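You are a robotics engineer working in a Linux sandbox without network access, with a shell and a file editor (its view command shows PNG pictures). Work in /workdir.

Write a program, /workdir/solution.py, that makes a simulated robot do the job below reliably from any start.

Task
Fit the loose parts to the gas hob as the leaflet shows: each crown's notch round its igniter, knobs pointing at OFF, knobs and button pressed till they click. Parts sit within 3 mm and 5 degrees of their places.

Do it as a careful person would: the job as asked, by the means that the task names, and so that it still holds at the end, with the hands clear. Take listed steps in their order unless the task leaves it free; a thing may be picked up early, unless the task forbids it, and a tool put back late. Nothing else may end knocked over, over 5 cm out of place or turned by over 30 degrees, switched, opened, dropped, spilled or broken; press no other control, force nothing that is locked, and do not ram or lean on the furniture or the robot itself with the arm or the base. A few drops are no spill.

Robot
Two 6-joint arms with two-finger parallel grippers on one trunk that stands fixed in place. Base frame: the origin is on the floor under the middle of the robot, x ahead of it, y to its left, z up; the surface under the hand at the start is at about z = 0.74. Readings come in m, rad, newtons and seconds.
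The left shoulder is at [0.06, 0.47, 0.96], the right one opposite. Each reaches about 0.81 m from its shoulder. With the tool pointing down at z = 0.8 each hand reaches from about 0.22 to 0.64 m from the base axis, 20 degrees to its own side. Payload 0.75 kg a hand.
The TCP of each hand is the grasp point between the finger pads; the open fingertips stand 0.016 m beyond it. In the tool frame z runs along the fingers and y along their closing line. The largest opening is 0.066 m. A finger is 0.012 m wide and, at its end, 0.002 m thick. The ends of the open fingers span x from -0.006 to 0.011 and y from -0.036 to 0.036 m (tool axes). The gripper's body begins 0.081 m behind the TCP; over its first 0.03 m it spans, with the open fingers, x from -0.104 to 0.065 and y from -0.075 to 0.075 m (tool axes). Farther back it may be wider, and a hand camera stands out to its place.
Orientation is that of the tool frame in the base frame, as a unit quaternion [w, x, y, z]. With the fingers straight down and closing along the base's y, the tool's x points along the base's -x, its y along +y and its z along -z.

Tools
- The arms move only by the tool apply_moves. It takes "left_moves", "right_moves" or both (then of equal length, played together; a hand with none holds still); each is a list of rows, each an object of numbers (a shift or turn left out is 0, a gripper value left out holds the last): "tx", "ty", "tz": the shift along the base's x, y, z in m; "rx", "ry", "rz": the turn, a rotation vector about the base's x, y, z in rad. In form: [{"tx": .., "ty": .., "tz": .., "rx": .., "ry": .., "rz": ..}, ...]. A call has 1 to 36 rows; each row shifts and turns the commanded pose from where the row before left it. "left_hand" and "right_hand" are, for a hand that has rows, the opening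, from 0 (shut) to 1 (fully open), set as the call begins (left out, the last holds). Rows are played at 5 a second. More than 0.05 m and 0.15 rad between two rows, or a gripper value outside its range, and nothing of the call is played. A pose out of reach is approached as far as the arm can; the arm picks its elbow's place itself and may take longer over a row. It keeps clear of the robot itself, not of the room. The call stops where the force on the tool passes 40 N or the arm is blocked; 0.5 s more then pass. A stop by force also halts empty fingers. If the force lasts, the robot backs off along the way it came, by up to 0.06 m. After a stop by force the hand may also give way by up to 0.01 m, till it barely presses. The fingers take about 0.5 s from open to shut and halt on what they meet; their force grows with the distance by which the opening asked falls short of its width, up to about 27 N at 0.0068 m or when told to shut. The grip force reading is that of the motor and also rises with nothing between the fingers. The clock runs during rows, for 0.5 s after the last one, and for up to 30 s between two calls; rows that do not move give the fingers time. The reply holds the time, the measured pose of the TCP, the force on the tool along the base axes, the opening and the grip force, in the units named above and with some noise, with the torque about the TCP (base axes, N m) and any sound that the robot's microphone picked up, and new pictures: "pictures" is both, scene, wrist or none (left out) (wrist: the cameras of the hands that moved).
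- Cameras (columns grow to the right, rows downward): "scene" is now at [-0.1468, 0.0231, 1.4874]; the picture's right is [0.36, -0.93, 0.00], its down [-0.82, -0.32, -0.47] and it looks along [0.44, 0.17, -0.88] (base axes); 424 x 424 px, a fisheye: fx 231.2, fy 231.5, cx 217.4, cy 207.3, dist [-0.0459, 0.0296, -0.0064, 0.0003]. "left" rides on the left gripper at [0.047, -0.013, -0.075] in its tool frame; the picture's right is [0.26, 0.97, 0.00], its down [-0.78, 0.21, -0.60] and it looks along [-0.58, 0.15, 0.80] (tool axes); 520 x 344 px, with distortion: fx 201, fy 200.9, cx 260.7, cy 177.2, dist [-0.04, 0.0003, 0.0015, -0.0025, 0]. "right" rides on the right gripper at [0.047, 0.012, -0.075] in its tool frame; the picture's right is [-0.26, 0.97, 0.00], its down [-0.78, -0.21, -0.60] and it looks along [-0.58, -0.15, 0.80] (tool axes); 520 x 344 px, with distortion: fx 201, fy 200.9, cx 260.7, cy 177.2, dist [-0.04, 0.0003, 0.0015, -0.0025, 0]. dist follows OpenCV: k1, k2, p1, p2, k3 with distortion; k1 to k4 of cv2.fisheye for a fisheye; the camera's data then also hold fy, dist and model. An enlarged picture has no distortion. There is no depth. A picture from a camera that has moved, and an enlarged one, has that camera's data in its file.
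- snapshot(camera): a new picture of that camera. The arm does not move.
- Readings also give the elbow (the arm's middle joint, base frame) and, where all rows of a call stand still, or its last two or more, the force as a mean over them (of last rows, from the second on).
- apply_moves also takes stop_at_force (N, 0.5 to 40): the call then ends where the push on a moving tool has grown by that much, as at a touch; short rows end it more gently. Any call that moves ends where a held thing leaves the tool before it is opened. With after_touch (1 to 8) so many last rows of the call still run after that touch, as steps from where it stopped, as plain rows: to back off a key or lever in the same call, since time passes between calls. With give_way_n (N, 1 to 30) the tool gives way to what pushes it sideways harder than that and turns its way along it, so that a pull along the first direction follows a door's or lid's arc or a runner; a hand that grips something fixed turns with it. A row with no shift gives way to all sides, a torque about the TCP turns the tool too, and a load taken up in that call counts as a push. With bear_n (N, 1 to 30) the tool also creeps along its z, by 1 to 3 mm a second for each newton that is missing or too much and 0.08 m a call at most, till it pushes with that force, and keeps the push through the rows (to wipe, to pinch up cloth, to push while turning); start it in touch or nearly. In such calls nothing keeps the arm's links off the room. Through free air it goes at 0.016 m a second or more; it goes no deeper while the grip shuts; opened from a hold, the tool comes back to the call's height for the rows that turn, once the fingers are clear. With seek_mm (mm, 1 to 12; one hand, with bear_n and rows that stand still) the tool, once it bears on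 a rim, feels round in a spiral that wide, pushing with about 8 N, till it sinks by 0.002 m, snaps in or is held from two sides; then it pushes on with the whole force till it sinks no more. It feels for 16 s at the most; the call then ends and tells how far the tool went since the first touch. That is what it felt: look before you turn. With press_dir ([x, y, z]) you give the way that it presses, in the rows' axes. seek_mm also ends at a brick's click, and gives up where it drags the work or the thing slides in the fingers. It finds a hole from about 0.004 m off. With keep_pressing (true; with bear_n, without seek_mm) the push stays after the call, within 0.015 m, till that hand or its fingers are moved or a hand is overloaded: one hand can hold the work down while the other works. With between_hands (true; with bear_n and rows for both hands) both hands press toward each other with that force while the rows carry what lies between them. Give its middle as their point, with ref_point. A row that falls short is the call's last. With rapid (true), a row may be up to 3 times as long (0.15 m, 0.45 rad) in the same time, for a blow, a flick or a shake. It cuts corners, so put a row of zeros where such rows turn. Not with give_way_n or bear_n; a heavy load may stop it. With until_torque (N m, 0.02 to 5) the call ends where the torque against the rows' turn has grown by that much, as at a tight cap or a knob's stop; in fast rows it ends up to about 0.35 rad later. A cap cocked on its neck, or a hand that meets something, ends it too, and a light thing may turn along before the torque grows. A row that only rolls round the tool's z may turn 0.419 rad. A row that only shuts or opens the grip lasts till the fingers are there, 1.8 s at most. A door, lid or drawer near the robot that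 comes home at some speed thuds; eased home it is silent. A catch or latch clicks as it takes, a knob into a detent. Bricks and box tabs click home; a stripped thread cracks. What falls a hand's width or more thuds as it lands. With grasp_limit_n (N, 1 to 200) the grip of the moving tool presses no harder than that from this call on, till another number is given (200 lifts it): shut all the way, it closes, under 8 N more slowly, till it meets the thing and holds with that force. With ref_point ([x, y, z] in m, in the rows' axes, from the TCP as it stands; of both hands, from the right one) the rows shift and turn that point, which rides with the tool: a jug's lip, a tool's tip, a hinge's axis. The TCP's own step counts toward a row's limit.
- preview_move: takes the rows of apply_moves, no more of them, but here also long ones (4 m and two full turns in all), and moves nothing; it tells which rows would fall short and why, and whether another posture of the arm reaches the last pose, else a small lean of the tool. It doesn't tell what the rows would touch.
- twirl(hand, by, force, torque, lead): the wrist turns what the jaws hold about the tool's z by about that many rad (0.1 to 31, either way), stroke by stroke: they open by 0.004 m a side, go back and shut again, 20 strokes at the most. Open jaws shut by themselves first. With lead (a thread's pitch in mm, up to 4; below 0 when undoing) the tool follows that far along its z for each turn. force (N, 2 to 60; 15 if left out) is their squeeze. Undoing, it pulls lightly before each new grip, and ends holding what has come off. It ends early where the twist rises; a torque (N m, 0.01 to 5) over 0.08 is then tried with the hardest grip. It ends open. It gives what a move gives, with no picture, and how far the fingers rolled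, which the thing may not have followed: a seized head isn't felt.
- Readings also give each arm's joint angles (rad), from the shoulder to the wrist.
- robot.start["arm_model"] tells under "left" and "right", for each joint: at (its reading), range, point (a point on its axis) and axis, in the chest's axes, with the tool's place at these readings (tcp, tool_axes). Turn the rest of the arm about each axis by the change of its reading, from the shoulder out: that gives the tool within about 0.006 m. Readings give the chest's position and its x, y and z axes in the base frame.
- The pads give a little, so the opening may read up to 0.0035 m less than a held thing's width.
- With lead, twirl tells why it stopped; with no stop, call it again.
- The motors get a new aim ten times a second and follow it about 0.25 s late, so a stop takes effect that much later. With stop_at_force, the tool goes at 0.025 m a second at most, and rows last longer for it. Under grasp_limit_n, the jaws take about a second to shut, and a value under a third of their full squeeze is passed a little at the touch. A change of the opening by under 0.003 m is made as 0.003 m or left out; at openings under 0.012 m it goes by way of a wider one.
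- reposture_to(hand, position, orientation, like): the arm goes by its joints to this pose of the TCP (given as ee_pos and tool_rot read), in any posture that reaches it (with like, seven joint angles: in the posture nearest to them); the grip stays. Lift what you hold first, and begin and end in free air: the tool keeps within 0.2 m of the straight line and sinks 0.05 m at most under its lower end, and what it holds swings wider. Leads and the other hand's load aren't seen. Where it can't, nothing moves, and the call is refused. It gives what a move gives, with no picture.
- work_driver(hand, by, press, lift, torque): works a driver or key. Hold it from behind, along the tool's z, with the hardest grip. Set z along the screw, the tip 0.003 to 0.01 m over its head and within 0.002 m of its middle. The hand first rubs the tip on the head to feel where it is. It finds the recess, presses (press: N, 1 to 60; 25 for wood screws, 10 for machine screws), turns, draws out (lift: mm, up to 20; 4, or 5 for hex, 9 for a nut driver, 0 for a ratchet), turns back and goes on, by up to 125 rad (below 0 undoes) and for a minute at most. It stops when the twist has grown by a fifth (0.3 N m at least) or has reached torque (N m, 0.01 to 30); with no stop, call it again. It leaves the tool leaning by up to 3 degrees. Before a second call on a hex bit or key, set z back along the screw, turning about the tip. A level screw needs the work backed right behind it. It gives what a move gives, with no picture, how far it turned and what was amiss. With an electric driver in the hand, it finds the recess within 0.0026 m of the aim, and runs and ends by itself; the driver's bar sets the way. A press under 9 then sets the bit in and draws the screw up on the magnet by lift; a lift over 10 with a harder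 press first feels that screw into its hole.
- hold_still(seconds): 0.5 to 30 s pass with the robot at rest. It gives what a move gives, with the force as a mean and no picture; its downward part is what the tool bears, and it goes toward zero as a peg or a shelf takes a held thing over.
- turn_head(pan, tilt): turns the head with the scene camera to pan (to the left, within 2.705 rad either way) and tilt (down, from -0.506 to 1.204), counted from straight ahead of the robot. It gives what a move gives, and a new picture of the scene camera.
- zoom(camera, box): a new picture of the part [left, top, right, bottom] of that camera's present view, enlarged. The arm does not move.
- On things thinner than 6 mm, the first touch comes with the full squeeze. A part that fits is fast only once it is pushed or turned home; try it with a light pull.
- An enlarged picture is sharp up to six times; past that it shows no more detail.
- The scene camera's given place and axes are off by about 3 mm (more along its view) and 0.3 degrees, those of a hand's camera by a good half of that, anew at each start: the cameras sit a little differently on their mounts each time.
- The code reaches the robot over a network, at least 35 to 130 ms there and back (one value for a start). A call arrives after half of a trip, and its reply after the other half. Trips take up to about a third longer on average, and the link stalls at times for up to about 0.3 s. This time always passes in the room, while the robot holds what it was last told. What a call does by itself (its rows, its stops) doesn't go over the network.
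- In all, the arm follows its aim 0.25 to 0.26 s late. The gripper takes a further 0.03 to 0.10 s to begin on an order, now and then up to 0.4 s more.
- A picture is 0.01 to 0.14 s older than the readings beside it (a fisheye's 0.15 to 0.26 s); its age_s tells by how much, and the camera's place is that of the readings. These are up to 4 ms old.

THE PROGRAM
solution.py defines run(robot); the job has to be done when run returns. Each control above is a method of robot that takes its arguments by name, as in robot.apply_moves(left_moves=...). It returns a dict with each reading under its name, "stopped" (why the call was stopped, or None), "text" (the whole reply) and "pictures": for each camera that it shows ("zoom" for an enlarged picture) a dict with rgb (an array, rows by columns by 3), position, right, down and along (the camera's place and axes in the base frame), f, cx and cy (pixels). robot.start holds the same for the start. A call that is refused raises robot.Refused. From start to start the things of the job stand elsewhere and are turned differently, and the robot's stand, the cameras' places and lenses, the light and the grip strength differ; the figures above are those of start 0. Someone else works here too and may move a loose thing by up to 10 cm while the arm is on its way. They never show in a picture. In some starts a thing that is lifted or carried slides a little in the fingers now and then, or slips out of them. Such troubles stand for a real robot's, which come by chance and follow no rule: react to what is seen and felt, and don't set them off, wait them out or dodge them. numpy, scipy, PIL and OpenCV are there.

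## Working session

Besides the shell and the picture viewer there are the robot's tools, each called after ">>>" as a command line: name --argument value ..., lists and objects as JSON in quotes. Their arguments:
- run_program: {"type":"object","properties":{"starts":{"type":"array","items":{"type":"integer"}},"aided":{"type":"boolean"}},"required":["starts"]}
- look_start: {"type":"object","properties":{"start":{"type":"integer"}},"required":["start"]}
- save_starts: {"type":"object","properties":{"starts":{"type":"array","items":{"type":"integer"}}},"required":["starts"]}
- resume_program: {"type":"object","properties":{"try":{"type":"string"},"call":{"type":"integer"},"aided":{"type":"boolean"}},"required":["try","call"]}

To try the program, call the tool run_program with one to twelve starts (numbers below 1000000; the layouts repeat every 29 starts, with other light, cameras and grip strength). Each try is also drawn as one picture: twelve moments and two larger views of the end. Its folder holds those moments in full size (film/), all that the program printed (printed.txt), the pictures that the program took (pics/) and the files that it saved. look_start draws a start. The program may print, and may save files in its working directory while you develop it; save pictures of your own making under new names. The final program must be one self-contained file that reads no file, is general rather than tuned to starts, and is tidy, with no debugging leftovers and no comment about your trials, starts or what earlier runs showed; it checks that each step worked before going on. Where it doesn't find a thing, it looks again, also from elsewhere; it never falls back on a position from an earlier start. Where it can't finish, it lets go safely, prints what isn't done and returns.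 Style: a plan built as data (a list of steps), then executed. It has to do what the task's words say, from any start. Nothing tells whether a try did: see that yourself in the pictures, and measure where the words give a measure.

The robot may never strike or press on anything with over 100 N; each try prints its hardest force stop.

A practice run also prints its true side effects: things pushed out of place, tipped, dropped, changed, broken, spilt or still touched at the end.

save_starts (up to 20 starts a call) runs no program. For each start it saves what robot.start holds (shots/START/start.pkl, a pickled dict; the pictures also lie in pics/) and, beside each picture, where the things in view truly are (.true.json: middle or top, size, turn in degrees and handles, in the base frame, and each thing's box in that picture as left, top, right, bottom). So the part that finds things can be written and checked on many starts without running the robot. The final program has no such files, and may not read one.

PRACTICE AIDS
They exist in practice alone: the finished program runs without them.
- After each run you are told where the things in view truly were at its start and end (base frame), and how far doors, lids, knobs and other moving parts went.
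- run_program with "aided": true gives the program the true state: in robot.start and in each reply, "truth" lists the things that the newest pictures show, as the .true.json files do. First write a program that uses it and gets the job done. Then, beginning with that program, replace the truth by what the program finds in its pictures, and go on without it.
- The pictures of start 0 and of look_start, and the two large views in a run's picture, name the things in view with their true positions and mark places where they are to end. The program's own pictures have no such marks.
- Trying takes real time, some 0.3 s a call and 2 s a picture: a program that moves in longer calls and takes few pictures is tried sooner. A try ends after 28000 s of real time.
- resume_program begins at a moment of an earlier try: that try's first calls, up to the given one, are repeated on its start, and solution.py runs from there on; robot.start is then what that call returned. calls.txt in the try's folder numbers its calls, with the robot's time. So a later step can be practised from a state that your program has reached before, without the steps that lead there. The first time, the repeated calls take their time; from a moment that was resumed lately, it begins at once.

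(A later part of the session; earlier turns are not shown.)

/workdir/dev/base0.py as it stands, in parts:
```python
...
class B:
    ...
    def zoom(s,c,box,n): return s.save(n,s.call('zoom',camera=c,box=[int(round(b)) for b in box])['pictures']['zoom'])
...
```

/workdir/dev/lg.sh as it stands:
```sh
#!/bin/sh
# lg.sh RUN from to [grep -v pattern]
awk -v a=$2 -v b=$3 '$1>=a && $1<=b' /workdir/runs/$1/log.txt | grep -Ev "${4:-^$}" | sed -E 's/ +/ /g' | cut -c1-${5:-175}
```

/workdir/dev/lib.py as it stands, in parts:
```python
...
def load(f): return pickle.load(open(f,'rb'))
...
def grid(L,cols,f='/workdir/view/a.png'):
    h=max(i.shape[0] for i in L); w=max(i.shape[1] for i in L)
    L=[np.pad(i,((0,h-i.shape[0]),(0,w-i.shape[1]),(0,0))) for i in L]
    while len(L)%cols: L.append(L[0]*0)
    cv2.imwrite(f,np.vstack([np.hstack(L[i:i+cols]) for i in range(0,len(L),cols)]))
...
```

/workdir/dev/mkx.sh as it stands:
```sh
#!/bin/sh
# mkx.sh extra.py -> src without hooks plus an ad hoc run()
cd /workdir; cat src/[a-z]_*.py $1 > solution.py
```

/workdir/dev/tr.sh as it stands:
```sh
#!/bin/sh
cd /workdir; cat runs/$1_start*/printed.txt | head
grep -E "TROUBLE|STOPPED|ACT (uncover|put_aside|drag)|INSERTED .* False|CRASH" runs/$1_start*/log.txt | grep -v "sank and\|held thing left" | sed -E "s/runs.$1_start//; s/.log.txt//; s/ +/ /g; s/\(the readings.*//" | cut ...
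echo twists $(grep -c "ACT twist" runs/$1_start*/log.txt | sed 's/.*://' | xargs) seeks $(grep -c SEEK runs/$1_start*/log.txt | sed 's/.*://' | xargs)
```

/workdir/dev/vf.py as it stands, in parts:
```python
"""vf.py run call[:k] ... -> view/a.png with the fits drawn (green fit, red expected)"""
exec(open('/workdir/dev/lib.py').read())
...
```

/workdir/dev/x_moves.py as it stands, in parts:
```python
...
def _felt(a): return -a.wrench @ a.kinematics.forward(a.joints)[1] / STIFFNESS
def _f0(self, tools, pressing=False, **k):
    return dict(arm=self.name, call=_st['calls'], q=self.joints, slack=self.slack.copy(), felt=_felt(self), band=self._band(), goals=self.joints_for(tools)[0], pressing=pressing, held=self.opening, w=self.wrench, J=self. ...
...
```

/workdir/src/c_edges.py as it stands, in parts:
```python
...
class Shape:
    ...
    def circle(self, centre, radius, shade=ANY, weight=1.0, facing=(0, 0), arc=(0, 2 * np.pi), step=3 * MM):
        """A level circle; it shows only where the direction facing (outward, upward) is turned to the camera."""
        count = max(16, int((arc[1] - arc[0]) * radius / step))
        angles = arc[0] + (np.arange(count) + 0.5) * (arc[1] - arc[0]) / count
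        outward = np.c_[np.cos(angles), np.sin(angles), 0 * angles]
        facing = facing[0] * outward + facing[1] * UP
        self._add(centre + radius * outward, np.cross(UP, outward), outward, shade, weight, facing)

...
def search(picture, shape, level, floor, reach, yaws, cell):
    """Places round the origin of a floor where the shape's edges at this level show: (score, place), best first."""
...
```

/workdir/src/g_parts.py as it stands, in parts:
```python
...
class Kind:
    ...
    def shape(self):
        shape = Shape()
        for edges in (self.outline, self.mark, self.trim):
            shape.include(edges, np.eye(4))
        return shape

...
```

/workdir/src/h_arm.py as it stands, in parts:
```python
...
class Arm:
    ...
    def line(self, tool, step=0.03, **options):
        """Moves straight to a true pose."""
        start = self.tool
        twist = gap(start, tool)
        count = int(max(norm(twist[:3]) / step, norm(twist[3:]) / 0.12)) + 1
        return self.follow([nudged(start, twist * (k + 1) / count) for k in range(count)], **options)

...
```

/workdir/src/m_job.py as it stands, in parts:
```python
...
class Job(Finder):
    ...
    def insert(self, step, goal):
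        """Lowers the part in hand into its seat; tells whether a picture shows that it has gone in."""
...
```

>>> run_program --starts '[122,129,152,156]'

```text
start 122: the program ran to its end; ended at 1148 s after 820 calls; force stops 1, the hardest at 40 N; side effects: none; picture: runs/047_start122/film.png
truly, at the start (base frame, m): medium burner crown middle [0.67, 0.136, 0.751], turned -46.0 degrees; medium burner cap middle [0.587, -0.127, 0.746], turned 65.0 degrees; pan support middle [0.291, 0.744, 0.763], turned -94.0 degrees; medium burner crown middle [0.302, 0.067, 0.751], turned -2.0 degrees; medium burner cap middle [0.411, -0.053, 0.746], turned 10.0 degrees; pan support middle [0.541, 0.766, 0.763], turned -97.0 degrees; small burner crown middle [0.435, 0.073, 0.751], turned -152.0 degrees; small burner cap middle [0.234, -0.099, 0.746], turned 123.0 degrees; pan support middle [0.349, 0.915, 0.763], turned 174.0 degrees; hob knob middle [0.409, -0.196, 0.752], turned 30.0 degrees; hob knob middle [0.263, -0.008, 0.752], turned -90.0 degrees; hob knob middle [0.564, 0.016, 0.752], turned 128.0 degrees; spark button cap middle [0.25, -0.16, 0.748], turned 23.0 degrees; gas hob middle [0.39, 0.4, 0.773], turned -90.0 degrees; gas hob leaflet middle [0.755, 0.425, 0.873], turned -90.0 degrees
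truly, at the end (base frame, m): medium burner crown middle [0.477, 0.265, 0.798], turned -90.0 degrees; medium burner cap middle [0.476, 0.265, 0.81], turned 101.0 degrees; pan support middle [0.302, 0.46, 0.809], turned 180.0 degrees; medium burner crown middle [0.477, 0.545, 0.798], turned -90.0 degrees; medium burner cap middle [0.476, 0.545, 0.81], turned 174.0 degrees; pan support middle [0.478, 0.545, 0.809], turned -90.0 degrees; small burner crown middle [0.301, 0.459, 0.798], turned -91.0 degrees; small burner cap middle [0.301, 0.459, 0.81], turned 107.0 degrees; pan support middle [0.478, 0.264, 0.809], turned 90.0 degrees; hob knob middle [0.252, 0.26, 0.801], turned -90.0 degrees; hob knob middle [0.252, 0.315, 0.801], turned -91.0 degrees; hob knob middle [0.252, 0.205, 0.801], turned -90.0 degrees; spark button cap middle [0.335, 0.205, 0.797], turned -107.0 degrees; gas hob middle [0.39, 0.4, 0.773], turned -90.0 degrees

start 129: the program ran to its end; ended at 1329 s after 880 calls; force stops 0; side effects: none; picture: runs/047_start129/film.png
truly, at the start (base frame, m): medium burner crown middle [0.563, -0.024, 0.751], turned 177.0 degrees; medium burner cap middle [0.684, -0.155, 0.746], turned -39.0 degrees; pan support middle [0.38, 0.657, 0.763], turned -84.0 degrees; medium burner crown middle [0.35, -0.017, 0.751], turned -134.0 degrees; medium burner cap middle [0.447, -0.315, 0.746], turned -58.0 degrees; pan support middle [0.57, 0.643, 0.763], turned -78.0 degrees; small burner crown middle [0.468, -0.007, 0.751], turned -103.0 degrees; small burner cap middle [0.359, -0.128, 0.746], turned -14.0 degrees; pan support middle [0.44, 0.853, 0.763], turned -137.0 degrees; hob knob middle [0.308, -0.205, 0.752], turned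 -171.0 degrees; hob knob middle [0.427, -0.207, 0.752], turned 39.0 degrees; hob knob middle [0.511, -0.176, 0.752], turned -145.0 degrees; spark button cap middle [0.481, -0.117, 0.748], turned -44.0 degrees; gas hob middle [0.49, 0.3, 0.773], turned -90.0 degrees
truly, at the end (base frame, m): medium burner crown middle [0.579, 0.164, 0.798], turned -90.0 degrees; medium burner cap middle [0.579, 0.163, 0.81], turned -71.0 degrees; pan support middle [0.401, 0.359, 0.809], turned -180.0 degrees; medium burner crown middle [0.578, 0.445, 0.798], turned -90.0 degrees; medium burner cap middle [0.578, 0.445, 0.81], turned 16.0 degrees; pan support middle [0.579, 0.444, 0.809], turned 180.0 degrees; small burner crown middle [0.402, 0.36, 0.798], turned -90.0 degrees; small burner cap middle [0.403, 0.36, 0.81], turned 107.0 degrees; pan support middle [0.579, 0.164, 0.809], turned 90.0 degrees; hob knob middle [0.352, 0.105, 0.801], turned -90.0 degrees; hob knob middle [0.352, 0.215, 0.801], turned -91.0 degrees; hob knob middle [0.352, 0.16, 0.801], turned -89.0 degrees; spark button cap middle [0.435, 0.105, 0.797], turned -15.0 degrees; gas hob middle [0.49, 0.3, 0.773], turned -90.0 degrees

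start 152: the program ran to its end; ended at 1318 s after 864 calls; force stops 0; side effects: none; picture: runs/047_start152/film.png
truly, at the start (base frame, m): medium burner crown middle [0.612, -0.088, 0.751], turned 161.0 degrees; medium burner cap middle [0.487, -0.209, 0.746], turned 95.0 degrees; pan support middle [0.386, 0.594, 0.763], turned -92.0 degrees; medium burner crown middle [0.324, -0.083, 0.751], turned 105.0 degrees; medium burner cap middle [0.336, -0.265, 0.746], turned 77.0 degrees; pan support middle [0.651, 0.63, 0.763], turned -120.0 degrees; small burner crown middle [0.447, -0.061, 0.751], turned -87.0 degrees; small burner cap middle [0.542, -0.343, 0.746], turned -10.0 degrees; pan support middle [0.428, 0.803, 0.763], turned -8.0 degrees; hob knob middle [0.389, -0.18, 0.752], turned 157.0 degrees; hob knob middle [0.415, -0.255, 0.752], turned -120.0 degrees; hob knob middle [0.394, -0.383, 0.752], turned 36.0 degrees; spark button cap middle [0.593, -0.285, 0.748], turned -87.0 degrees; gas hob middle [0.49, 0.25, 0.773], turned -90.0 degrees
truly, at the end (base frame, m): medium burner crown middle [0.579, 0.115, 0.798], turned -90.0 degrees; medium burner cap middle [0.579, 0.115, 0.81], turned 141.0 degrees; pan support middle [0.402, 0.311, 0.809], turned -180.0 degrees; medium burner crown middle [0.578, 0.395, 0.798], turned -89.0 degrees; medium burner cap middle [0.578, 0.395, 0.81], turned 137.0 degrees; pan support middle [0.578, 0.394, 0.809], turned 180.0 degrees; small burner crown middle [0.402, 0.31, 0.798], turned -90.0 degrees; small burner cap middle [0.403, 0.31, 0.81], turned 140.0 degrees; pan support middle [0.579, 0.114, 0.809], turned 180.0 degrees; hob knob middle [0.352, 0.165, 0.801], turned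 -89.0 degrees; hob knob middle [0.352, 0.11, 0.801], turned -91.0 degrees; hob knob middle [0.352, 0.055, 0.801], turned -90.0 degrees; spark button cap middle [0.435, 0.055, 0.797], turned -88.0 degrees; gas hob middle [0.49, 0.25, 0.773], turned -90.0 degrees

start 156: the program ran to its end; ended at 1357 s after 910 calls; force stops 1, the hardest at 40 N; side effects: none; picture: runs/047_start156/film.png
truly, at the start (base frame, m): medium burner crown middle [0.616, 0.102, 0.751], turned 174.0 degrees; medium burner cap middle [0.386, -0.2, 0.746], turned -30.0 degrees; pan support middle [0.362, 0.788, 0.763], turned -110.0 degrees; medium burner crown middle [0.309, 0.034, 0.751], turned -149.0 degrees; medium burner cap middle [0.572, -0.092, 0.746], turned 145.0 degrees; pan support middle [0.684, 0.854, 0.763], turned -159.0 degrees; small burner crown middle [0.423, 0.025, 0.751], turned -121.0 degrees; small burner cap middle [0.469, -0.066, 0.746], turned -129.0 degrees; pan support middle [0.379, 1.002, 0.763], turned 175.0 degrees; hob knob middle [0.285, -0.182, 0.752], turned 105.0 degrees; hob knob middle [0.28, -0.059, 0.752], turned -123.0 degrees; hob knob middle [0.566, -0.204, 0.752], turned 124.0 degrees; spark button cap middle [0.547, 0.047, 0.748], turned -62.0 degrees; gas hob middle [0.44, 0.4, 0.773], turned -90.0 degrees; gas hob leaflet middle [0.771, 0.429, 0.873], turned -89.0 degrees
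truly, at the end (base frame, m): medium burner crown middle [0.528, 0.265, 0.798], turned -90.0 degrees; medium burner cap middle [0.528, 0.545, 0.81], turned -29.0 degrees; pan support middle [0.529, 0.264, 0.809], turned -180.0 degrees; medium burner crown middle [0.529, 0.545, 0.798], turned -90.0 degrees; medium burner cap middle [0.528, 0.264, 0.81], turned -36.0 degrees; pan support middle [0.529, 0.545, 0.809], turned -90.0 degrees; small burner crown middle [0.351, 0.46, 0.798], turned -89.0 degrees; small burner cap middle [0.351, 0.46, 0.81], turned -23.0 degrees; pan support middle [0.351, 0.46, 0.809], turned -90.0 degrees; hob knob middle [0.302, 0.26, 0.801], turned -89.0 degrees; hob knob middle [0.302, 0.315, 0.801], turned -88.0 degrees; hob knob middle [0.302, 0.205, 0.801], turned -90.0 degrees; spark button cap middle [0.385, 0.205, 0.797], turned -135.0 degrees; gas hob middle [0.44, 0.4, 0.773], turned -90.0 degrees
```

```bash
cd /workdir; cat > dev/t68.py <<'E'
import pickle,glob,sys,numpy as np
import matplotlib; matplotlib.use('Agg'); import matplotlib.pyplot as plt
np.set_printoptions(precision=4,suppress=True,linewidth=200)
R=[]
for f in sorted(glob.glob('runs/%s*/moves.pkl'%sys.argv[1])):
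    with open(f,'rb') as h:
        while True:
            try: r=pickle.load(h); r['run']=f.split('/')[1]; R.append(r)
            except EOFError: break
print(len(R))
S=[r for r in R if not r['pressing'] and not r['stopped'] and len(r['goals'])<=4]
fig,ax=plt.subplots(2,3,figsize=(15,9))
for j in (0,1,2):
    big=[r for r in S if abs(r['goals'][-1][j]-r['q'][j])>0.004]
    e=np.array([r['q1'][j]-r['goals'][-1][j] for r in big]); d=np.array([r['felt'][j]-r['slack'][j] for r in big]); sg=np.array([np.sign(r['goals'][-1][j]-r['q'][j]) for r in big])
    ax[0,j].scatter(d,e,s=4,c=sg,cmap='coolwarm'); ax[0,j].set_xlabel('felt-slack'); ax[0,j].set_ylabel('err'); ax[0,j].grid()
    ax[1,j].scatter([r['slack'][j] for r in S],[r['felt'][j] for r in S],s=4,c=[r['held']<0.008 for r in S],cmap='coolwarm'); ax[1,j].set_xlabel('slack'); ax[1,j].set_ylabel('felt'); ax[1,j].grid()
    print(j,e.std(),np.polyfit(d,e,1),np.corrcoef(d,e)[0,1])
plt.savefig('view/a.png',dpi=70)
E
python3 dev/t68.py 047; grep -h STOPPED runs/047*/log.txt | cut -c1-150; sh dev/tr.sh 047
```

```text
 103       STOPPED apply_moves stopped in row 2 (left hand): the force on the tool passed its limit at 40 N (the readings are from after the stop); th
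 647     STOPPED apply_moves stopped in row 3 (left hand): it sank and bears again, or is held from two sides; the commanded pose is now the measured 
 729     STOPPED apply_moves stopped in row 3 (left hand): it sank and bears again, or is held from two sides; the commanded pose is now the measured 
 207     STOPPED apply_moves stopped in row 3 (left hand): it sank and bears again, or is held from two sides; the commanded pose is now the measured 
 734     STOPPED apply_moves stopped in row 3 (right hand): it sank and bears again, or is held from two sides; the commanded pose is now the measured
 189     STOPPED apply_moves stopped in row 3 (left hand): it sank and bears again, or is held from two sides; the commanded pose is now the measured 
 541     STOPPED apply_moves stopped in row 3 (left hand): the force on the tool passed its limit at 40 N (the readings are from after the stop); the 
122: 103 STOPPED apply_moves stopped in row 2 (left hand): the force on the tool passed its limit at 40 N 
122: 106 INSERTED front crown False [1.5 -0.3 4.5 -1.9 -9.3 0.7]
122: 179 TROUBLE the medium cap isn't where it was
152: 369 TROUBLE the medium cap has slid too far in the fingers
152: 370 ACT put_aside
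152: 428 TROUBLE the pan support isn't where it was
156: 541 STOPPED apply_moves stopped in row 3 (left hand): the force on the tool passed its limit at 40 N 
twists 1 0 0 2 seeks 0 2 2 1Traceback (most recent call last):
  File "/workdir/dev/t68.py", line 2, in <module>
    import matplotlib; matplotlib.use('Agg'); import matplotlib.pyplot as plt
    ^^^^^^^^^^^^^^^^^
ModuleNotFoundError: No module named 'matplotlib'
```

```bash
cd /workdir; cat > dev/plot.py <<'E'
import cv2,numpy as np
def scatter(x,y,c=None,title='',size=420):
    x,y=np.asarray(x,float),np.asarray(y,float); im=np.full((size,size,3),255,np.uint8)
    lo=np.array([x.min(),y.min()]);hi=np.array([x.max(),y.max()]);sp=hi-lo+1e-12
    P=lambda a,b:(int(30+(a-lo[0])/sp[0]*(size-45)),int(size-30-(b-lo[1])/sp[1]*(size-55)))
    cv2.line(im,P(0,lo[1]),P(0,hi[1]),(190,190,190));cv2.line(im,P(lo[0],0),P(hi[0],0),(190,190,190))
    for k,(a,b) in enumerate(zip(x,y)): cv2.circle(im,P(a,b),1,(0,0,220) if c is not None and c[k]>0 else (200,80,0),-1)
    cv2.putText(im,title,(5,14),0,.45,(0,0,0));cv2.putText(im,'x %.4f..%.4f y %.4f..%.4f'%(lo[0],hi[0],lo[1],hi[1]),(5,size-8),0,.42,(0,0,0))
    return im
def sheet(rows,f='view/a.png'): cv2.imwrite(f,np.vstack([np.hstack(r) for r in rows]))
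E
cat > dev/t68.py <<'E'
import pickle,glob,sys,numpy as np
sys.path.insert(0,'dev'); from plot import *
np.set_printoptions(precision=4,suppress=True,linewidth=200)
R=[]
for f in sorted(glob.glob('runs/%s*/moves.pkl'%sys.argv[1])):
    with open(f,'rb') as h:
        while True:
            try: r=pickle.load(h); r['run']=f.split('/')[1]; R.append(r)
            except EOFError: break
print(len(R))
S=[r for r in R if not r['pressing'] and not r['stopped'] and len(r['goals'])<=4]
A,B=[],[]
for j in (0,1,2):
    big=[r for r in S if abs(r['goals'][-1][j]-r['q'][j])>0.004]
    e=np.array([r['q1'][j]-r['goals'][-1][j] for r in big]); d=np.array([r['felt'][j]-r['slack'][j] for r in big]); sg=np.array([np.sign(r['goals'][-1][j]-r['q'][j]) for r in big])
    A.append(scatter(d,e,sg,'j%d err vs felt-slack (red +)'%j)); B.append(scatter([r['slack'][j] for r in S],[r['felt'][j] for r in S],[r['held']<0.008 for r in S],'felt vs slack (red: thin hold)'))
    print(j,e.std(),np.polyfit(d,e,1),np.corrcoef(d,e)[0,1])
sheet([A,B])
E
python3 dev/t68.py 047; sh dev/lg.sh 047_start122 84 112 zzz 200;  sh dev/lg.sh 047_start156 528 545 zzz 200
```

```text
2212
0 0.003319791366377383 [ 0.0308 -0.0001] 0.1133821087530246
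1 0.009402169349693552 [0.2392 0.0033] 0.24269422303033897
2 0.007327488703877597 [ 0.3899 -0.0004] 0.5178009602551917
 84 steer [-1.8 1.0 -2.4] dz 0.0 F [-7. 8. 3.]
 85 steer [0.4 -0.3 -0.5] dz 0.2 F [-3. 3. 3.]
 86 steer [1.8 -1.7 3.8] dz -10.0 F [ 2. -1. 4.]
 87 steer [0.0 0.1 -1.1] dz -3.8 F [ 1. -2. 3.]
 88 grip 0.0 -> 42.9 [-0.4 0.0 -0.4 0.1 0.1 0.0]
 89 line [-0.2 0.7 -3.3 0.5 0.4 0.1] F [-0. -1. -7.] n 1
 90 cross left [0.301 0.459 0.862] miss [3.5 -4.9 16.2 0.7 -1.6 -0.1]
 91 fit 91 small crown m0.67 n118 [0.5 -0.1 -0.2 -0.4 -0.1 -0.5] mark 0.70
 92 fit 92 hob m0.77 n121 [-0.3 -0.1 0.5 -0.0 -0.0 -0.1] 
 92 HELD small crown slid [-0.5 0.0 0.2 0.4 -0.2 0.5] at [-83.6 55.1 861.1] yaw 179.6 tilt 1.7
 94 settle True [0.4 0.2 -0.7 0.1 0.0 0.1] F [-1. -1. 3.] n 2
 95 fit 95 small crown m0.70 n122 [0.1 0.0 0.0 0.0 -0.1 0.7] mark 0.76
 96 fit 96 hob m0.82 n108 [0.2 -0.0 -0.1 0.1 0.0 0.0] 
 96 HELD small crown slid [-0.0 0.1 -0.0 -0.0 -0.1 -0.7] at [-87.9 60.3 819.5] yaw -179.2 tilt 0.0
 96 settle True [0.2 0.4 -0.6 0.1 -0.1 0.8] F [-1. -1. 3.] n 0
 97 steer [-0.8 0.4 0.3] dz -12.4 F [ 2. -1. 5.]
 98 steer [-1.4 -0.0 -1.2] dz 0.0 F [ 1. -0. 3.]
 99 steer [0.1 -0.1 -0.3] dz 0.0 F [ 2. -1. 2.]
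 100 steer [1.8 0.0 2.6] dz -3.5 F [-6. -1. 13.]
 101 steer [0.7 0.0 1.8] dz -3.5 F [-3. 0. 22.]
 102 steer [0.3 0.6 1.6] dz -3.5 F [-7. -0. 29.]
 103 STOPPED apply_moves stopped in row 2 (left hand): the force on the tool passed its limit at 40 N (the readings are from after the stop); the commanded pose is now the measured one
 103 steer [0.0 0.4 3.2] dz -3.5 F [-3. -0. 0.]
 104 steer [-0.1 0.3 2.9] dz -3.5 F [-8. 1. 24.]
 105 fit 105 small crown m0.73 n144 [1.9 -0.2 2.9 -1.1 -8.9 -0.4] mark 0.78
 106 fit 106 hob m0.80 n98 [0.1 0.2 -0.6 0.0 0.2 0.0] 
 106 HELD small crown slid [-1.8 0.3 -2.9 -1.1 -8.9 0.3] at [-88.3 60.1 803.9] yaw -179.3 tilt 9.5
 106 INSERTED front crown False [1.5 -0.3 4.5 -1.9 -9.3 0.7]
 107 line [-0.7 -0.9 -2.5 0.1 0.2 -0.1] F [ 0. 1. -8.] n 1
 108 fit 108 small crown m0.70 n138 [-0.0 -0.0 0.1 -0.0 0.0 0.3] mark 0.65
 109 fit 109 hob m0.84 n134 [0.2 0.0 0.2 0.0 0.1 -0.0] 
 109 HELD small crown slid [0.0 -0.0 -0.1 0.0 0.0 -0.3] at [-89.2 59.6 831.5] yaw -179.2 tilt 9.3
 110 settle True [-0.1 -0.4 0.8 -0.2 -0.4 -0.2] F [-7. -0. -0.] n 1
 111 fit 111 small crown m0.64 n125 [0.0 -0.0 0.1 -0.1 -0.0 0.0] mark 0.71
 112 fit 112 hob m0.88 n148 [-0.7 -0.0 -0.6 0.1 0.1 0.0] 
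 112 HELD small crown slid [-0.0 -0.0 -0.2 0.1 -0.0 -0.0] at [-88.0 59.6 821.3] yaw 179.8 tilt 0.4
 112 settle True [0.5 -0.3 1.4 -0.3 -0.5 -0.1] F [-7. -0. -0.] n 0
 531 settle True [0.3 1.0 1.7 0.3 -0.1 0.2] F [24. 8. -6.] n 4
 532 fit 532 pan support m0.74 n333 [0.2 0.4 -0.6 -0.0 -0.1 -0.0] mark 0.88
 532 MEASURE pan support True True at [244.3 450.6 763.0] yaw -23.8 tilt 0.0
 534 settle True [-0.9 -0.9 -1.7 -0.0 0.2 -0.3] F [-13. -5. 5.] n 2
 535 steer [-0.3 -0.3 -0.9] dz -3.3 F [-18. -8. 4.]
 536 steer [0.8 1.2 2.9] dz -12.6 F [-12. -4. 5.]
 537 steer [-0.2 -0.0 -1.9] dz -2.9 F [-18. -6. 5.]
 538 steer [-0.2 -0.5 -2.1] dz 1.9 F [ 2. 1. -6.]
 539 grip 0.0 -> 5.6 [-0.3 0.1 0.3 -0.2 -0.1 0.2]
 540 line [-4.9 -1.4 -26.8 -0.7 2.2 -0.1] F [ 20. 8. -20.] n 1
 541 STOPPED apply_moves stopped in row 3 (left hand): the force on the tool passed its limit at 40 N (the readings are from after the stop); the commanded pose is now the measured one
 541 line [6.0 3.4 -27.9 -1.1 2.1 0.4] F [-20. -7. 2.] n 1
 542 line [-1.2 0.6 -13.2 -0.3 1.2 0.0] F [ 21. 7. -11.] n 1
 543 cross left [0.492 0.769 0.827] miss [3.4 -0.1 10.7 1.0 -0.1 -0.3]
 544 fit 544 pan support m0.74 n149 [0.4 0.7 0.2 0.7 -0.2 -0.5] mark 0.13
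 544 HELD pan support slid [-0.6 -0.4 0.4 0.5 -0.7 0.2] at [59.2 420.4 811.6] yaw -1.0 tilt 1.8
```

View /workdir/view/a.png

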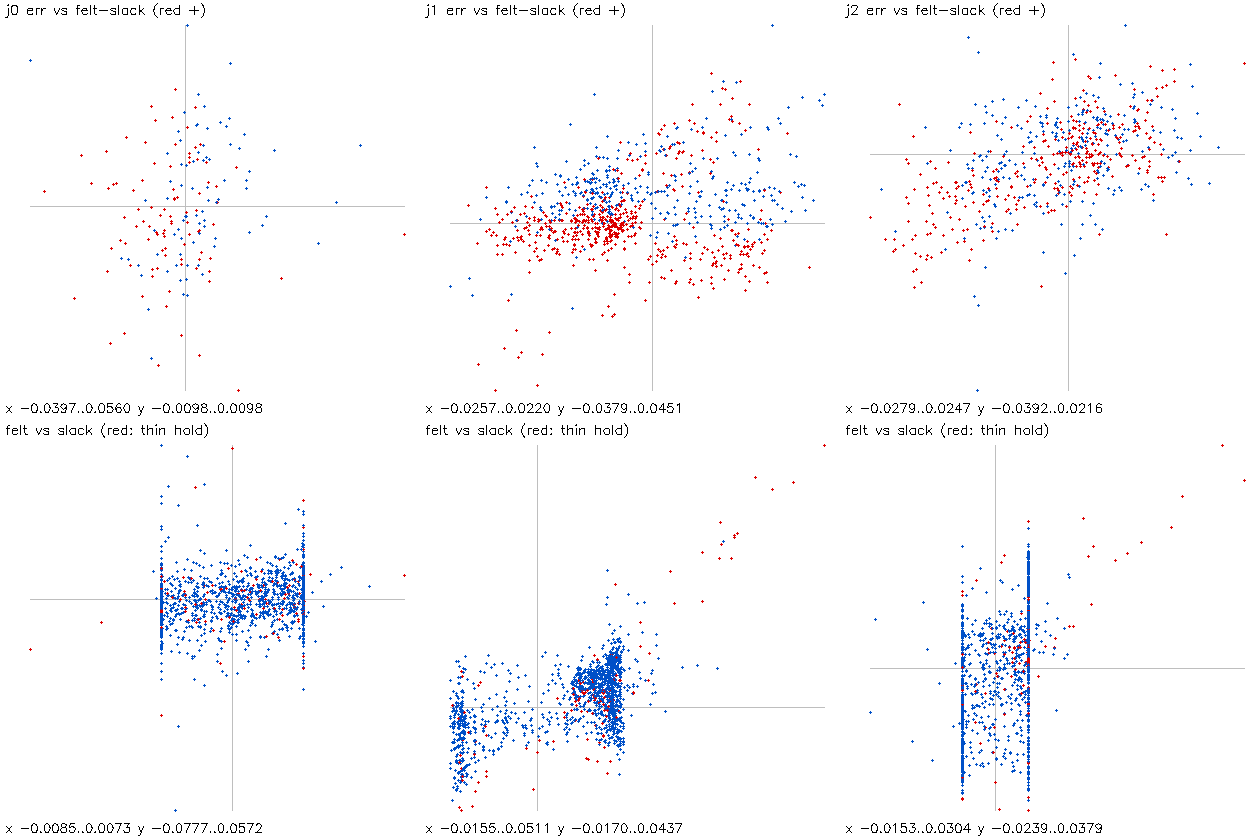

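```bash
cd /workdir; python3 - <<'E'
import glob,re
n=0;out=[]
for f in sorted(glob.glob('runs/04[467]_start*/log.txt')+glob.glob('runs/03[5679]_start*/log.txt')):
    L=open(f).read().split('\n')
    leg='';i=0
    while i<len(L):
        l=L[i]
        if ' LEG ' in l: leg=' '.join(l.split()[2:5])
        m=re.search(r'steer \[(\S+) (\S+) (\S+)\] dz (\S+) F \[(.*)\]',l)
        if m and float(m.group(5).split()[2])>15:
            seq=[];j=i
            while j<len(L) and j<i+14 and not re.search('INSERTED|grip |push',L[j]):
                m=re.search(r'steer \[(\S+) (\S+) (\S+)\] dz (\S+) F \[(.*)\]',L[j])
                if m: seq.append(m.group(5).split()[2])
                elif 'SEEK' in L[j]: seq.append('SEEK')
                elif 'limit' in L[j]: seq.append('STOP')
                j+=1
            out.append((f.split('/')[1],l.split()[0],leg,' '.join(seq),re.sub(' +',' ',L[j])[5:60])); i=j
        i+=1
print(len(out))
for o in out:
    if 'push' not in o[-1]: print(*o)
print(sum('push' in o[-1] for o in out))
E
cat > dev/t69.py <<'E'
exec(open('dev/t68.py').read().split('A,B=')[0])
j=1
big=[r for r in S if abs(r['goals'][-1][j]-r['q'][j])>0.0015]
for sg in (1,-1):
    Bq=[r for r in big if np.sign(r['goals'][-1][j]-r['q'][j])==sg]
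    e=np.array([r['q1'][j]-r['goals'][-1][j] for r in Bq])
    X=np.array([[r['felt'][j],r['slack'][j],r['band'][j],r['held']<0.008,r['goals'][-1][j]-r['q'][j],r['goals'][-1][2]-r['q'][2]] for r in Bq],float)
    c=np.linalg.lstsq(X,e,rcond=None)[0]; print(sg,len(e),e.mean(),e.std(),c,(e-X@c).std())
idx={id(r):k for k,r in enumerate(R)}
for r in big:
    if r['goals'][-1][j]>r['q'][j] and r['q1'][j]-r['goals'][-1][j]>0.018:
        k=idx[id(r)]
        print(r['run'],r['call'])
        for p in R[k-2:k+1]:
            print('   n%d want %.4f moved %.4f slack %.4f->%.4f felt %.4f->%.4f band %.4f'%(len(p['goals']),p['goals'][-1][j]-p['q'][j],p['q1'][j]-p['q'][j],p['slack'][j],p['slack1'][j],p['felt'][j],p['felt1'][j],p['band'][j]))
E
python3 dev/t69.py 047 | head -100
```

```text
95
035_start74 122 left small crown 19. 24. 24. INSERTED front crown False [1.7 0.3 4.0 2.0 -9.9 -1.6]
035_start78 123 left small crown 16. SEEK INSERTED front crown False [10.5 2.0 6.0 0.0 0.2 3.4]
035_start84 766 left knob from 18. SEEK INSERTED middle knob True [0.8 -0.6 0.0 -0.2 0.0 -0.5]
036_start88 394 left small cap 16. grip 60.0 -> 60.0 [-0.6 0.4 -0.2 0.2 0.2 -0.2]
037_start101 663 left knob from 18. SEEK INSERTED left knob False [-0.1 0.2 5.2 8.5 6.9 -11.4]
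037_start101 680 left knob from 18. SEEK INSERTED left knob True [0.4 -0.1 0.5 2.4 1.4 -1.3]
037_start104 680 left knob from 16. SEEK INSERTED middle knob True [0.4 -0.7 0.0 0.7 0.7 -0.2]
037_start104 706 left knob from 27. LEG right knob from [-88.0 -569.4 -45.5 0.0 0.0 2.7] to
037_start106 105 left small crown 22. SEEK INSERTED front crown False [8.5 -9.3 6.0 0.0 0.1 4.7]
037_start106 137 left small crown 25. 27. 25. grip 0.0 -> 41.6 [-0.5 -0.5 -3.6 0.2 0.2 -0.3]
037_start98 182 left medium crown 17. 16. INSERTED rear right crown False [1.6 1.2 3.5 5.0 -6.4 1
037_start98 815 left knob from 16. settle True [-0.9 0.4 -2.2 -0.0 0.2 0.0] F [ 0. -0. -6.
037_start98 852 left knob from 16. INSERTED spark button False [0.0 -1.9 4.0 -0.2 0.3 0.2]
037_start99 167 left medium crown 16. 17. INSERTED rear right crown True [1.3 -0.3 3.1 -0.8 -7.0 
039_start111 784 right knob from 17. INSERTED right knob True [-0.7 -0.5 0.2 0.6 0.8 -0.4]
039_start114 94 left medium crown 18. 25. NSERTED rear left crown True [0.8 0.0 2.6 -1.6 -6.1 -0.
039_start119 142 left small crown 17. 19. INSERTED front crown True [0.6 -0.5 3.0 -5.3 -7.5 -0.3]
044_start122 521 left knob from 25. 33. MEASURE knob True True at [16.3 -595.6 752.0] yaw 120.0
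044_start123 643 left knob from 16. SEEK INSERTED left knob True [0.5 -0.2 0.4 1.5 1.6 0.8]
044_start124 791 left knob from 18. MEASURE spark button True True at [-208.7 -438.5 748.0]
044_start127 154 left small crown 21. 10. INSERTED front crown True [0.1 -0.3 0.1 -2.9 -0.4 -0.6]
044_start129 205 right medium cap 18. 25. grip 0.0 -> 60.1 [-2.0 0.7 -0.6 -0.1 0.4 0.6]
044_start129 270 right small cap 19. 26. grip 0.0 -> 46.2 [1.1 -3.0 0.1 -0.4 0.3 0.5]
044_start129 524 right knob from 18. 24. STOP grip 0.0 -> 43.3 [-0.6 -2.3 -0.0 -0.3 0.2 0.2]
044_start129 539 right knob from 22. 28. STOP grip 0.0 -> 50.2 [-2.0 -0.9 0.2 -0.2 0.4 -0.6]
044_start129 731 right knob from 21. 27. STOP grip 0.0 -> 50.8 [-1.0 3.4 0.4 0.3 -0.3 0.1]
044_start129 745 right knob from 23. 29. STOP grip 0.0 -> 46.2 [-1.7 0.3 0.2 -0.4 0.2 0.4]
044_start129 758 right knob from 21. 31. STOP 6. grip 0.0 -> 33.6 [-0.1 -0.2 -0.0 -0.1 0.0 0.3]
044_start129 846 right spark button 24. grip 0.0 -> 15.3 [-0.1 5.5 0.0 0.9 -0.5 -0.6]
044_start132 594 left knob from 22. LEG right knob from [-60.4 -510.1 -45.5 0.0 0.0 8.6] to
046_start129 616 left knob from 18. LEG right knob from [18.3 -476.9 -45.5 0.0 0.0 -54.6] t
046_start154 588 left knob from 21. cross left [ 0.263 -0.04 0.825] miss [-1.6 -0.8 -7.1 2.
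046_start154 625 left knob from 17. SEEK INSERTED middle knob True [0.2 -0.8 -0.0 -0.6 -0.0 -0.2
047_start122 101 left small crown 22. 29. STOP 0. 24. INSERTED front crown False [1.5 -0.3 4.5 -1.9 -9.3 0.7]
047_start122 522 left knob from 20. 31. MEASURE knob True True at [17.4 -594.9 752.0] yaw 120.0
047_start122 689 left knob from 21. MEASURE spark button True True at [-138.5 -558.3 748.0]
047_start129 68 left medium crown 17. NSERTED rear left crown True [0.8 0.1 2.3 -0.6 -6.1 0.5
58
2212
1 602 -0.00024483363594257856 0.009061792085332329 [ 0.3475 -0.1993  0.0855 -0.0019 -0.0046 -0.0397] 0.008678558677870806
-1 431 0.006688719826262037 0.007257285454964588 [ 0.3593 -0.1698  0.4217  0.0006 -0.0443  0.056 ] 0.006521669137102272
047_start122 76
   n31 want 0.3097 moved 0.3201 slack -0.0110->0.0005 felt -0.0095->-0.0003 band 0.0110
   n20 want 0.1679 moved 0.2045 slack 0.0005->-0.0129 felt -0.0003->-0.0041 band 0.0129
   n2 want 0.0248 moved 0.0555 slack -0.0129->-0.0143 felt -0.0041->0.0076 band 0.0143
047_start122 133
   n35 want 1.1078 moved 1.1321 slack -0.0072->-0.0062 felt -0.0006->-0.0066 band 0.0062
   n37 want 0.0262 moved 0.0730 slack -0.0062->-0.0146 felt -0.0066->-0.0070 band 0.0146
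   n2 want 0.1452 moved 0.1793 slack -0.0146->-0.0148 felt -0.0070->-0.0058 band 0.0148
047_start122 361
   n29 want 0.1033 moved 0.0978 slack -0.0114->0.0118 felt 0.0002->-0.0039 band 0.0118
   n23 want 0.1299 moved 0.1495 slack 0.0118->-0.0070 felt -0.0039->-0.0012 band 0.0126
   n2 want 0.0381 moved 0.0589 slack -0.0070->-0.0075 felt -0.0012->0.0072 band 0.0133
047_start122 430
   n21 want 0.9382 moved 0.9618 slack -0.0050->-0.0058 felt -0.0039->-0.0049 band 0.0058
   n26 want 0.1767 moved 0.2238 slack -0.0058->-0.0130 felt -0.0049->-0.0007 band 0.0130
   n2 want 0.0090 moved 0.0359 slack -0.0130->-0.0128 felt -0.0007->0.0063 band 0.0142
047_start122 476
   n32 want 0.4482 moved 0.4354 slack -0.0104->0.0108 felt -0.0075->-0.0043 band 0.0108
   n32 want 0.0917 moved 0.1295 slack 0.0108->-0.0130 felt -0.0043->-0.0028 band 0.0130
   n2 want 0.0065 moved 0.0349 slack -0.0130->-0.0139 felt -0.0028->0.0077 band 0.0139
047_start122 560
   n29 want -1.2364 moved -1.2006 slack -0.0131->-0.0132 felt -0.0103->-0.0022 band 0.0132
   n29 want 1.1609 moved 1.1766 slack -0.0062->-0.0054 felt -0.0004->-0.0046 band 0.0054
   n1 want 0.0394 moved 0.0596 slack -0.0054->0.0131 felt -0.0046->0.0077 band 0.0131
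047_start129 36
   n25 want 0.6174 moved 0.6427 slack -0.0001->-0.0084 felt 0.0055->-0.0016 band 0.0084
   n26 want 0.1181 moved 0.1632 slack -0.0084->-0.0129 felt -0.0016->-0.0027 band 0.0129
   n2 want 0.0454 moved 0.0685 slack -0.0129->-0.0090 felt -0.0027->0.0073 band 0.0141
047_start129 80
   n22 want 0.2687 moved 0.2876 slack -0.0129->-0.0063 felt -0.0026->-0.0003 band 0.0125
   n31 want 0.0905 moved 0.1487 slack -0.0063->-0.0140 felt -0.0003->-0.0028 band 0.0140
   n2 want 0.0640 moved 0.0962 slack -0.0140->-0.0148 felt -0.0028->-0.0041 band 0.0148
047_start129 348
   n28 want -1.2928 moved -1.2749 slack -0.0127->-0.0053 felt -0.0073->-0.0018 band 0.0127
   n25 want 1.2326 moved 1.2437 slack -0.0130->-0.0054 felt -0.0009->0.0010 band 0.0054
   n2 want 0.1164 moved 0.1370 slack -0.0054->-0.0074 felt 0.0010->-0.0043 band 0.0133
047_start129 390
   n33 want -0.2190 moved -0.2043 slack -0.0128->-0.0008 felt 0.0000->-0.0018 band 0.0138
   n19 want 0.0508 moved 0.0762 slack -0.0008->-0.0124 felt -0.0018->0.0048 band 0.0124
   n2 want 0.0629 moved 0.0834 slack -0.0124->-0.0080 felt 0.0048->0.0068 band 0.0125
047_start129 463
   n25 want 0.5048 moved 0.5214 slack -0.0101->-0.0075 felt -0.0066->-0.0011 band 0.0090
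   n17 want 0.1429 moved 0.1767 slack -0.0075->-0.0128 felt -0.0011->-0.0030 band 0.0128
   n2 want 0.0245 moved 0.0482 slack -0.0128->-0.0100 felt -0.0030->0.0060 band 0.0136
047_start129 524
   n26 want -1.3249 moved -1.3164 slack -0.0137->0.0052 felt -0.0117->-0.0016 band 0.0137
   n24 want 1.2221 moved 1.2412 slack -0.0045->-0.0052 felt -0.0012->-0.0041 band 0.0052
   n1 want 0.0320 moved 0.0533 slack -0.0052->0.0134 felt -0.0041->0.0071 band 0.0134
047_start129 587
   n19 want 1.1993 moved 1.2034 slack 0.0052->0.0013 felt -0.0003->-0.0017 band 0.0054
   n22 want -0.0162 moved 0.0023 slack 0.0013->-0.0131 felt -0.0017->-0.0049 band 0.0131
   n2 want 0.0614 moved 0.0799 slack -0.0131->-0.0051 felt -0.0049->0.0062 band 0.0134
047_start129 784
   n25 want -1.2694 moved -1.2606 slack -0.0132->0.0045 felt -0.0128->-0.0011 band 0.0132
   n24 want 1.1557 moved 1.1667 slack -0.0120->-0.0053 felt -0.0007->-0.0025 band 0.0053
   n2 want 0.0772 moved 0.0999 slack -0.0053->-0.0099 felt -0.0025->0.0001 band 0.0128
047_start152 80
   n20 want 1.1426 moved 1.1649 slack -0.0129->-0.0056 felt 0.0000->-0.0020 band 0.0056
   n22 want 0.0616 moved 0.0918 slack -0.0056->-0.0133 felt -0.0020->-0.0022 band 0.0133
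   n2 want 0.0599 moved 0.0825 slack -0.0133->-0.0087 felt -0.0022->-0.0023 band 0.0139
047_start152 104
   n22 want -1.0874 moved -1.0746 slack -0.0122->-0.0007 felt -0.0096->-0.0002 band 0.0122
   n26 want 1.2581 moved 1.2707 slack -0.0088->-0.0058 felt -0.0006->-0.0043 band 0.0058
   n2 want 0.0709 moved 0.0931 slack -0.0058->-0.0081 felt -0.0043->-0.0049 band 0.0142
047_start152 149
   n29 want -1.5508 moved -1.5502 slack 0.0059->-0.0151 felt -0.0006->-0.0035 band 0.0151
   n22 want 1.3116 moved 1.3296 slack -0.0135->-0.0056 felt -0.0013->-0.0009 band 0.0056
   n2 want 0.1393 moved 0.1626 slack -0.0056->-0.0092 felt -0.0009->-0.0023 band 0.0141
047_start152 174
   n25 want -1.1084 moved -1.0853 slack -0.0119->-0.0112 felt -0.0075->-0.0008 band 0.0119
   n25 want 1.0844 moved 1.0980 slack -0.0151->-0.0058 felt -0.0010->-0.0026 band 0.0058
   n2 want 0.1059 moved 0.1241 slack -0.0058->-0.0056 felt -0.0026->-0.0016 band 0.0127
047_start152 291
   n11 want -0.6305 moved -0.6398 slack 0.0011->-0.0007 felt -0.0024->-0.0041 band 0.0099
   n16 want 1.1518 moved 1.1563 slack -0.0107->0.0010 felt 0.0002->-0.0031 band 0.0055
   n2 want 0.0745 moved 0.0929 slack 0.0010->-0.0054 felt -0.0031->-0.0034 band 0.0131
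047_start152 382
   n20 want -1.0548 moved -1.0597 slack -0.0116->-0.0067 felt -0.0091->-0.0028 band 0.0116
   n28 want 1.1652 moved 1.1767 slack -0.0135->-0.0054 felt -0.0006->0.0028 band 0.0061
   n2 want 0.1340 moved 0.1546 slack -0.0054->-0.0075 felt 0.0028->-0.0025 band 0.0132
047_start152 430
   n1 want -0.0086 moved -0.0084 slack -0.0133->-0.0133 felt -0.0076->-0.0055 band 0.0133
   n31 want -0.0518 moved 0.0022 slack -0.0133->-0.0133 felt -0.0055->-0.0039 band 0.0133
   n4 want 0.0165 moved 0.0470 slack -0.0133->-0.0141 felt -0.0039->0.0013 band 0.0141
047_start152 436
   n14 want -0.2797 moved -0.2577 slack -0.0141->-0.0078 felt 0.0013->-0.0025 band 0.0142
   n15 want 0.1523 moved 0.1684 slack -0.0078->-0.0035 felt -0.0025->0.0030 band 0.0127
   n2 want 0.0349 moved 0.0554 slack -0.0035->-0.0071 felt 0.0030->0.0054 band 0.0134
047_start152 571
   n24 want -1.2301 moved -1.2119 slack -0.0133->-0.0049 felt -0.0088->-0.0010 band 0.0133
   n25 want 1.2214 moved 1.2344 slack -0.0126->-0.0059 felt -0.0010->-0.0024 band 0.0059
   n1 want 0.0521 moved 0.0703 slack -0.0059->0.0139 felt -0.0024->-0.0019 band 0.0139
047_start152 723
   n21 want 0.2263 moved 0.2634 slack -0.0109->-0.0109 felt -0.0071->-0.0041 band 0.0109
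   n1 want 0.0004 moved -0.0012 slack -0.0109->-0.0093 felt -0.0041->0.0059 band 0.0142
   n1 want 0.0016 moved 0.0205 slack -0.0093->0.0140 felt 0.0059->0.0091 band 0.0140
047_start152 763
```

```bash
cd /workdir; cat > dev/x_look.py <<'E'


def run(robot):
    print(robot.start["text"])
    r = robot.turn_head(pan=0.85, tilt=0.75)
    print(r["text"])
    robot.zoom(camera="scene", box=[150, 110, 290, 250])
    robot.snapshot(camera="left")
E
sh dev/mkx.sh dev/x_look.py; sed -n 1,60p src/j_plan.py | head -5; grep -n "def hand_costs" -A42 src/i_room.py
```

```text
# --------------------------------------------------------------- the plan

@dataclass(frozen=True, eq=False)
class Step:
    name: str
162:def hand_costs(arm, tools, terrain, opening):
163-    """The cost of working at these tool poses: the posture, the slant and the want of room."""
164-    raised = tools.copy()
165-    raised[..., 2, 3] += 0.035
166-    cost = np.maximum(posture_costs(arm, tools), posture_costs(arm, raised) - 0.5) + 2 * (1 - tools[..., 2, 2] ** 2)
167-    within = np.isfinite(cost)
168-    points, grades = hand_points(opening)
169-    tight = terrain.depths(tools[within], points, grades).max(axis=-1)
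170-    crowded = np.clip(terrain.depths(tools[within], points, grades + 1) / 0.01, 0, 1).sum(axis=-1)
171-    cost[within] += np.where(tight > 0, 6 + tight / MM, 0) + 0.06 * crowded
172-    return cost
173-
174-
175-def grasp_costs(arm, kind, place, terrain, opening):
176-    """The cost of each of a kind's grasps on a part at this place."""
177-    off_centre = norm((kind.grasps @ np.r_[PAD, 1])[..., :2])
178-    return hand_costs(arm, place @ kind.grasps, terrain, opening) + (off_centre / 0.05) ** 6
179-
180-
181-def by_turn(costs):
182-    """What is known by grasp at one place, for each turn of the part there."""
183-    turns = np.arange(len(costs))
184-    return costs[(turns[:, None] + turns) % len(turns)]
185-
186-
187-def whirl_costs(arm, kind, start, end):
188-    """The cost of the forearm's rolling far over between two places of a part, by the part's turn and the grasp."""
189-    first, last = (arm.joints_for((place @ kind.grasps).reshape(-1, 4, 4))[0][:, 3].reshape(kind.grasps.shape[:2])
190-                   for place in (start, end))
191-    return np.maximum(np.abs(by_turn(last) - first) - 1.2, 0)
192-
193-
194-def free_spots(room, kind, terrain, near):
195-    """Free places on the table or on the plate, those first that lie nearest to all of the points."""
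196-    x, y = np.meshgrid(np.arange(kind.radius - 0.2, 0.14, 0.02), np.arange(-0.58, 0.59, 0.02))
197-    spots = carry(room.hob, np.c_[x.ravel(), y.ravel(), np.zeros(x.size)])
198-    spots[:, 2] = room.floor(spots)
199-    footprint = np.vstack([drum(radius, 0, 0) for radius in np.linspace(0, kind.radius / MM + 4, 5)])
200-    places = np.array([pose(spot) for spot in spots])
201-    free = terrain.depths(places, footprint, 2).max(axis=-1) < HEAD_ROOM[2] + 2 * MM
202-    free &= np.all(room.floor(spots[:, None] + 1.3 * footprint) == spots[:, 2:], axis=1)
203-    return places[free][np.argsort(norm(spots[free][:, None] - near).max(axis=1))]
204-
```

>>> resume_program --try "047_start156" --call 540

```text
start 156: the program ran to its end; ended at 852 s after 3 calls; force stops 0; side effects: gh support1 is still touched; picture: runs/048_start156/film.png
truly, at the start (base frame, m): medium burner crown middle [0.616, 0.102, 0.751], turned 174.0 degrees; medium burner cap middle [0.386, -0.2, 0.746], turned -30.0 degrees; pan support middle [0.362, 0.788, 0.763], turned -110.0 degrees; medium burner crown middle [0.309, 0.034, 0.751], turned -149.0 degrees; medium burner cap middle [0.572, -0.092, 0.746], turned 145.0 degrees; pan support middle [0.684, 0.854, 0.763], turned -159.0 degrees; small burner crown middle [0.423, 0.025, 0.751], turned -121.0 degrees; small burner cap middle [0.469, -0.066, 0.746], turned -129.0 degrees; pan support middle [0.379, 1.002, 0.763], turned 175.0 degrees; hob knob middle [0.285, -0.182, 0.752], turned 105.0 degrees; hob knob middle [0.28, -0.059, 0.752], turned -123.0 degrees; hob knob middle [0.566, -0.204, 0.752], turned 124.0 degrees; spark button cap middle [0.547, 0.047, 0.748], turned -62.0 degrees; gas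 hob middle [0.44, 0.4, 0.773], turned -90.0 degrees; gas hob leaflet middle [0.771, 0.429, 0.873], turned -89.0 degrees
truly, at the end (base frame, m): medium burner crown middle [0.528, 0.265, 0.798], turned -90.0 degrees; medium burner cap middle [0.528, 0.545, 0.81], turned -29.0 degrees; pan support middle [0.529, 0.264, 0.809], turned -180.0 degrees; medium burner crown middle [0.529, 0.545, 0.798], turned -90.0 degrees; medium burner cap middle [0.528, 0.264, 0.81], turned -36.0 degrees; pan support middle [0.68, 0.851, 0.765], turned -159.0 degrees; small burner crown middle [0.351, 0.46, 0.798], turned -89.0 degrees; small burner cap middle [0.351, 0.46, 0.81], turned -23.0 degrees; pan support middle [0.351, 0.46, 0.809], turned -90.0 degrees; hob knob middle [0.285, -0.182, 0.752], turned 105.0 degrees; hob knob middle [0.28, -0.059, 0.752], turned -123.0 degrees; hob knob middle [0.566, -0.204, 0.752], turned 124.0 degrees; gas hob leaflet middle [0.771, 0.429, 0.873], turned -89.0 degrees
clock: 850.5
left_ee_pos: [0.6545, 0.7986, 0.7931]
left_tool_rot: [0.314, -0.513, 0.768, 0.219]
left_ft_force: [19.5, 7.3, -18.8]
left_ft_torque: [0.14, -0.14, -0.23]
left_grip_width: 0.0056
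left_finger_force: 30.3
left_joint angles: [-0.349, 1.117, 0.0, 0.806, -0.812, 0.819, 1.279]
left_elbow: [0.3381, 0.5709, 1.0381]
right_ee_pos: [0.2745, -0.4694, 1.0918]
right_tool_rot: [-0.008, -0.031, 0.999, 0.0]
right_ft_force: [0.3, -0.1, -0.2]
right_ft_torque: [0.03, 0.02, 0.0]
right_grip_width: 0.066
right_finger_force: 0.1
right_joint angles: [0.003, -0.461, 0.0, 1.909, -0.002, 1.709, -0.059]
right_elbow: [-0.0201, -0.47, 1.255]
left joints allow a turn about the tool's z of: [4.189, -1.745]
chest position: [-0.0001, 0.0001, 0.9601]
chest axes: [[1.0, 0.0, 0.0], [0.0, 1.0, 0.0], [0.0, 0.0, 1.0]]
head pan, tilt: [0.351, 0.85]
clock: 852.0
left_ee_pos: [0.6545, 0.7981, 0.7938]
left_tool_rot: [0.314, -0.515, 0.768, 0.218]
left_ft_force: [19.7, 6.6, -19.1]
left_ft_torque: [-0.02, -0.06, -0.21]
left_grip_width: 0.0056
left_finger_force: 30.8
left_joint angles: [-0.349, 1.117, 0.0, 0.805, -0.806, 0.82, 1.279]
left_elbow: [0.3381, 0.5709, 1.0381]
right_ee_pos: [0.2745, -0.4694, 1.0918]
right_tool_rot: [-0.008, -0.031, 0.999, 0.0]
right_ft_force: [0.8, 0.5, 0.3]
right_ft_torque: [-0.04, 0.02, 0.02]
right_grip_width: 0.066
right_finger_force: 0.1
right_joint angles: [0.003, -0.461, 0.0, 1.909, -0.002, 1.709, -0.059]
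right_elbow: [-0.0201, -0.47, 1.255]
chest position: [-0.0, 0.0002, 0.9601]
chest axes: [[1.0, 0.0, -0.0001], [0.0, 1.0, -0.0001], [0.0001, 0.0001, 1.0]]
head pan, tilt: [0.85, 0.749]
```

```bash
cd /workdir; ls runs/048_start156 runs/048_start156/pics; diff -rq src src_bak9; tail -12 solution.py
```

```text
runs/048_start156:
calls.txt
film
film.png
pics
printed.txt
solution.py

runs/048_start156/pics:
591_scene.json
591_scene.png
592_zoom.json
592_zoom.png
593_left.json
593_left.png
    job.withdraw()
    for step in STEPS:
        if step not in job.done:
            print(f"Not done: {step.name} ({job.troubles[step]})")


def run(robot):
    print(robot.start["text"])
    r = robot.turn_head(pan=0.85, tilt=0.75)
    print(r["text"])
    robot.zoom(camera="scene", box=[150, 110, 290, 250])
    robot.snapshot(camera="left")
```

```bash
cd /workdir; python3 -c "
import cv2,numpy as np
a=[cv2.imread('runs/048_start156/pics/'+f) for f in ('591_scene.png','592_zoom.png','593_left.png')]
a=[cv2.resize(i,(int(i.shape[1]*480/i.shape[0]),480)) for i in a]
cv2.imwrite('view/a.png',np.hstack(a))"
```

```text
(no output)
```

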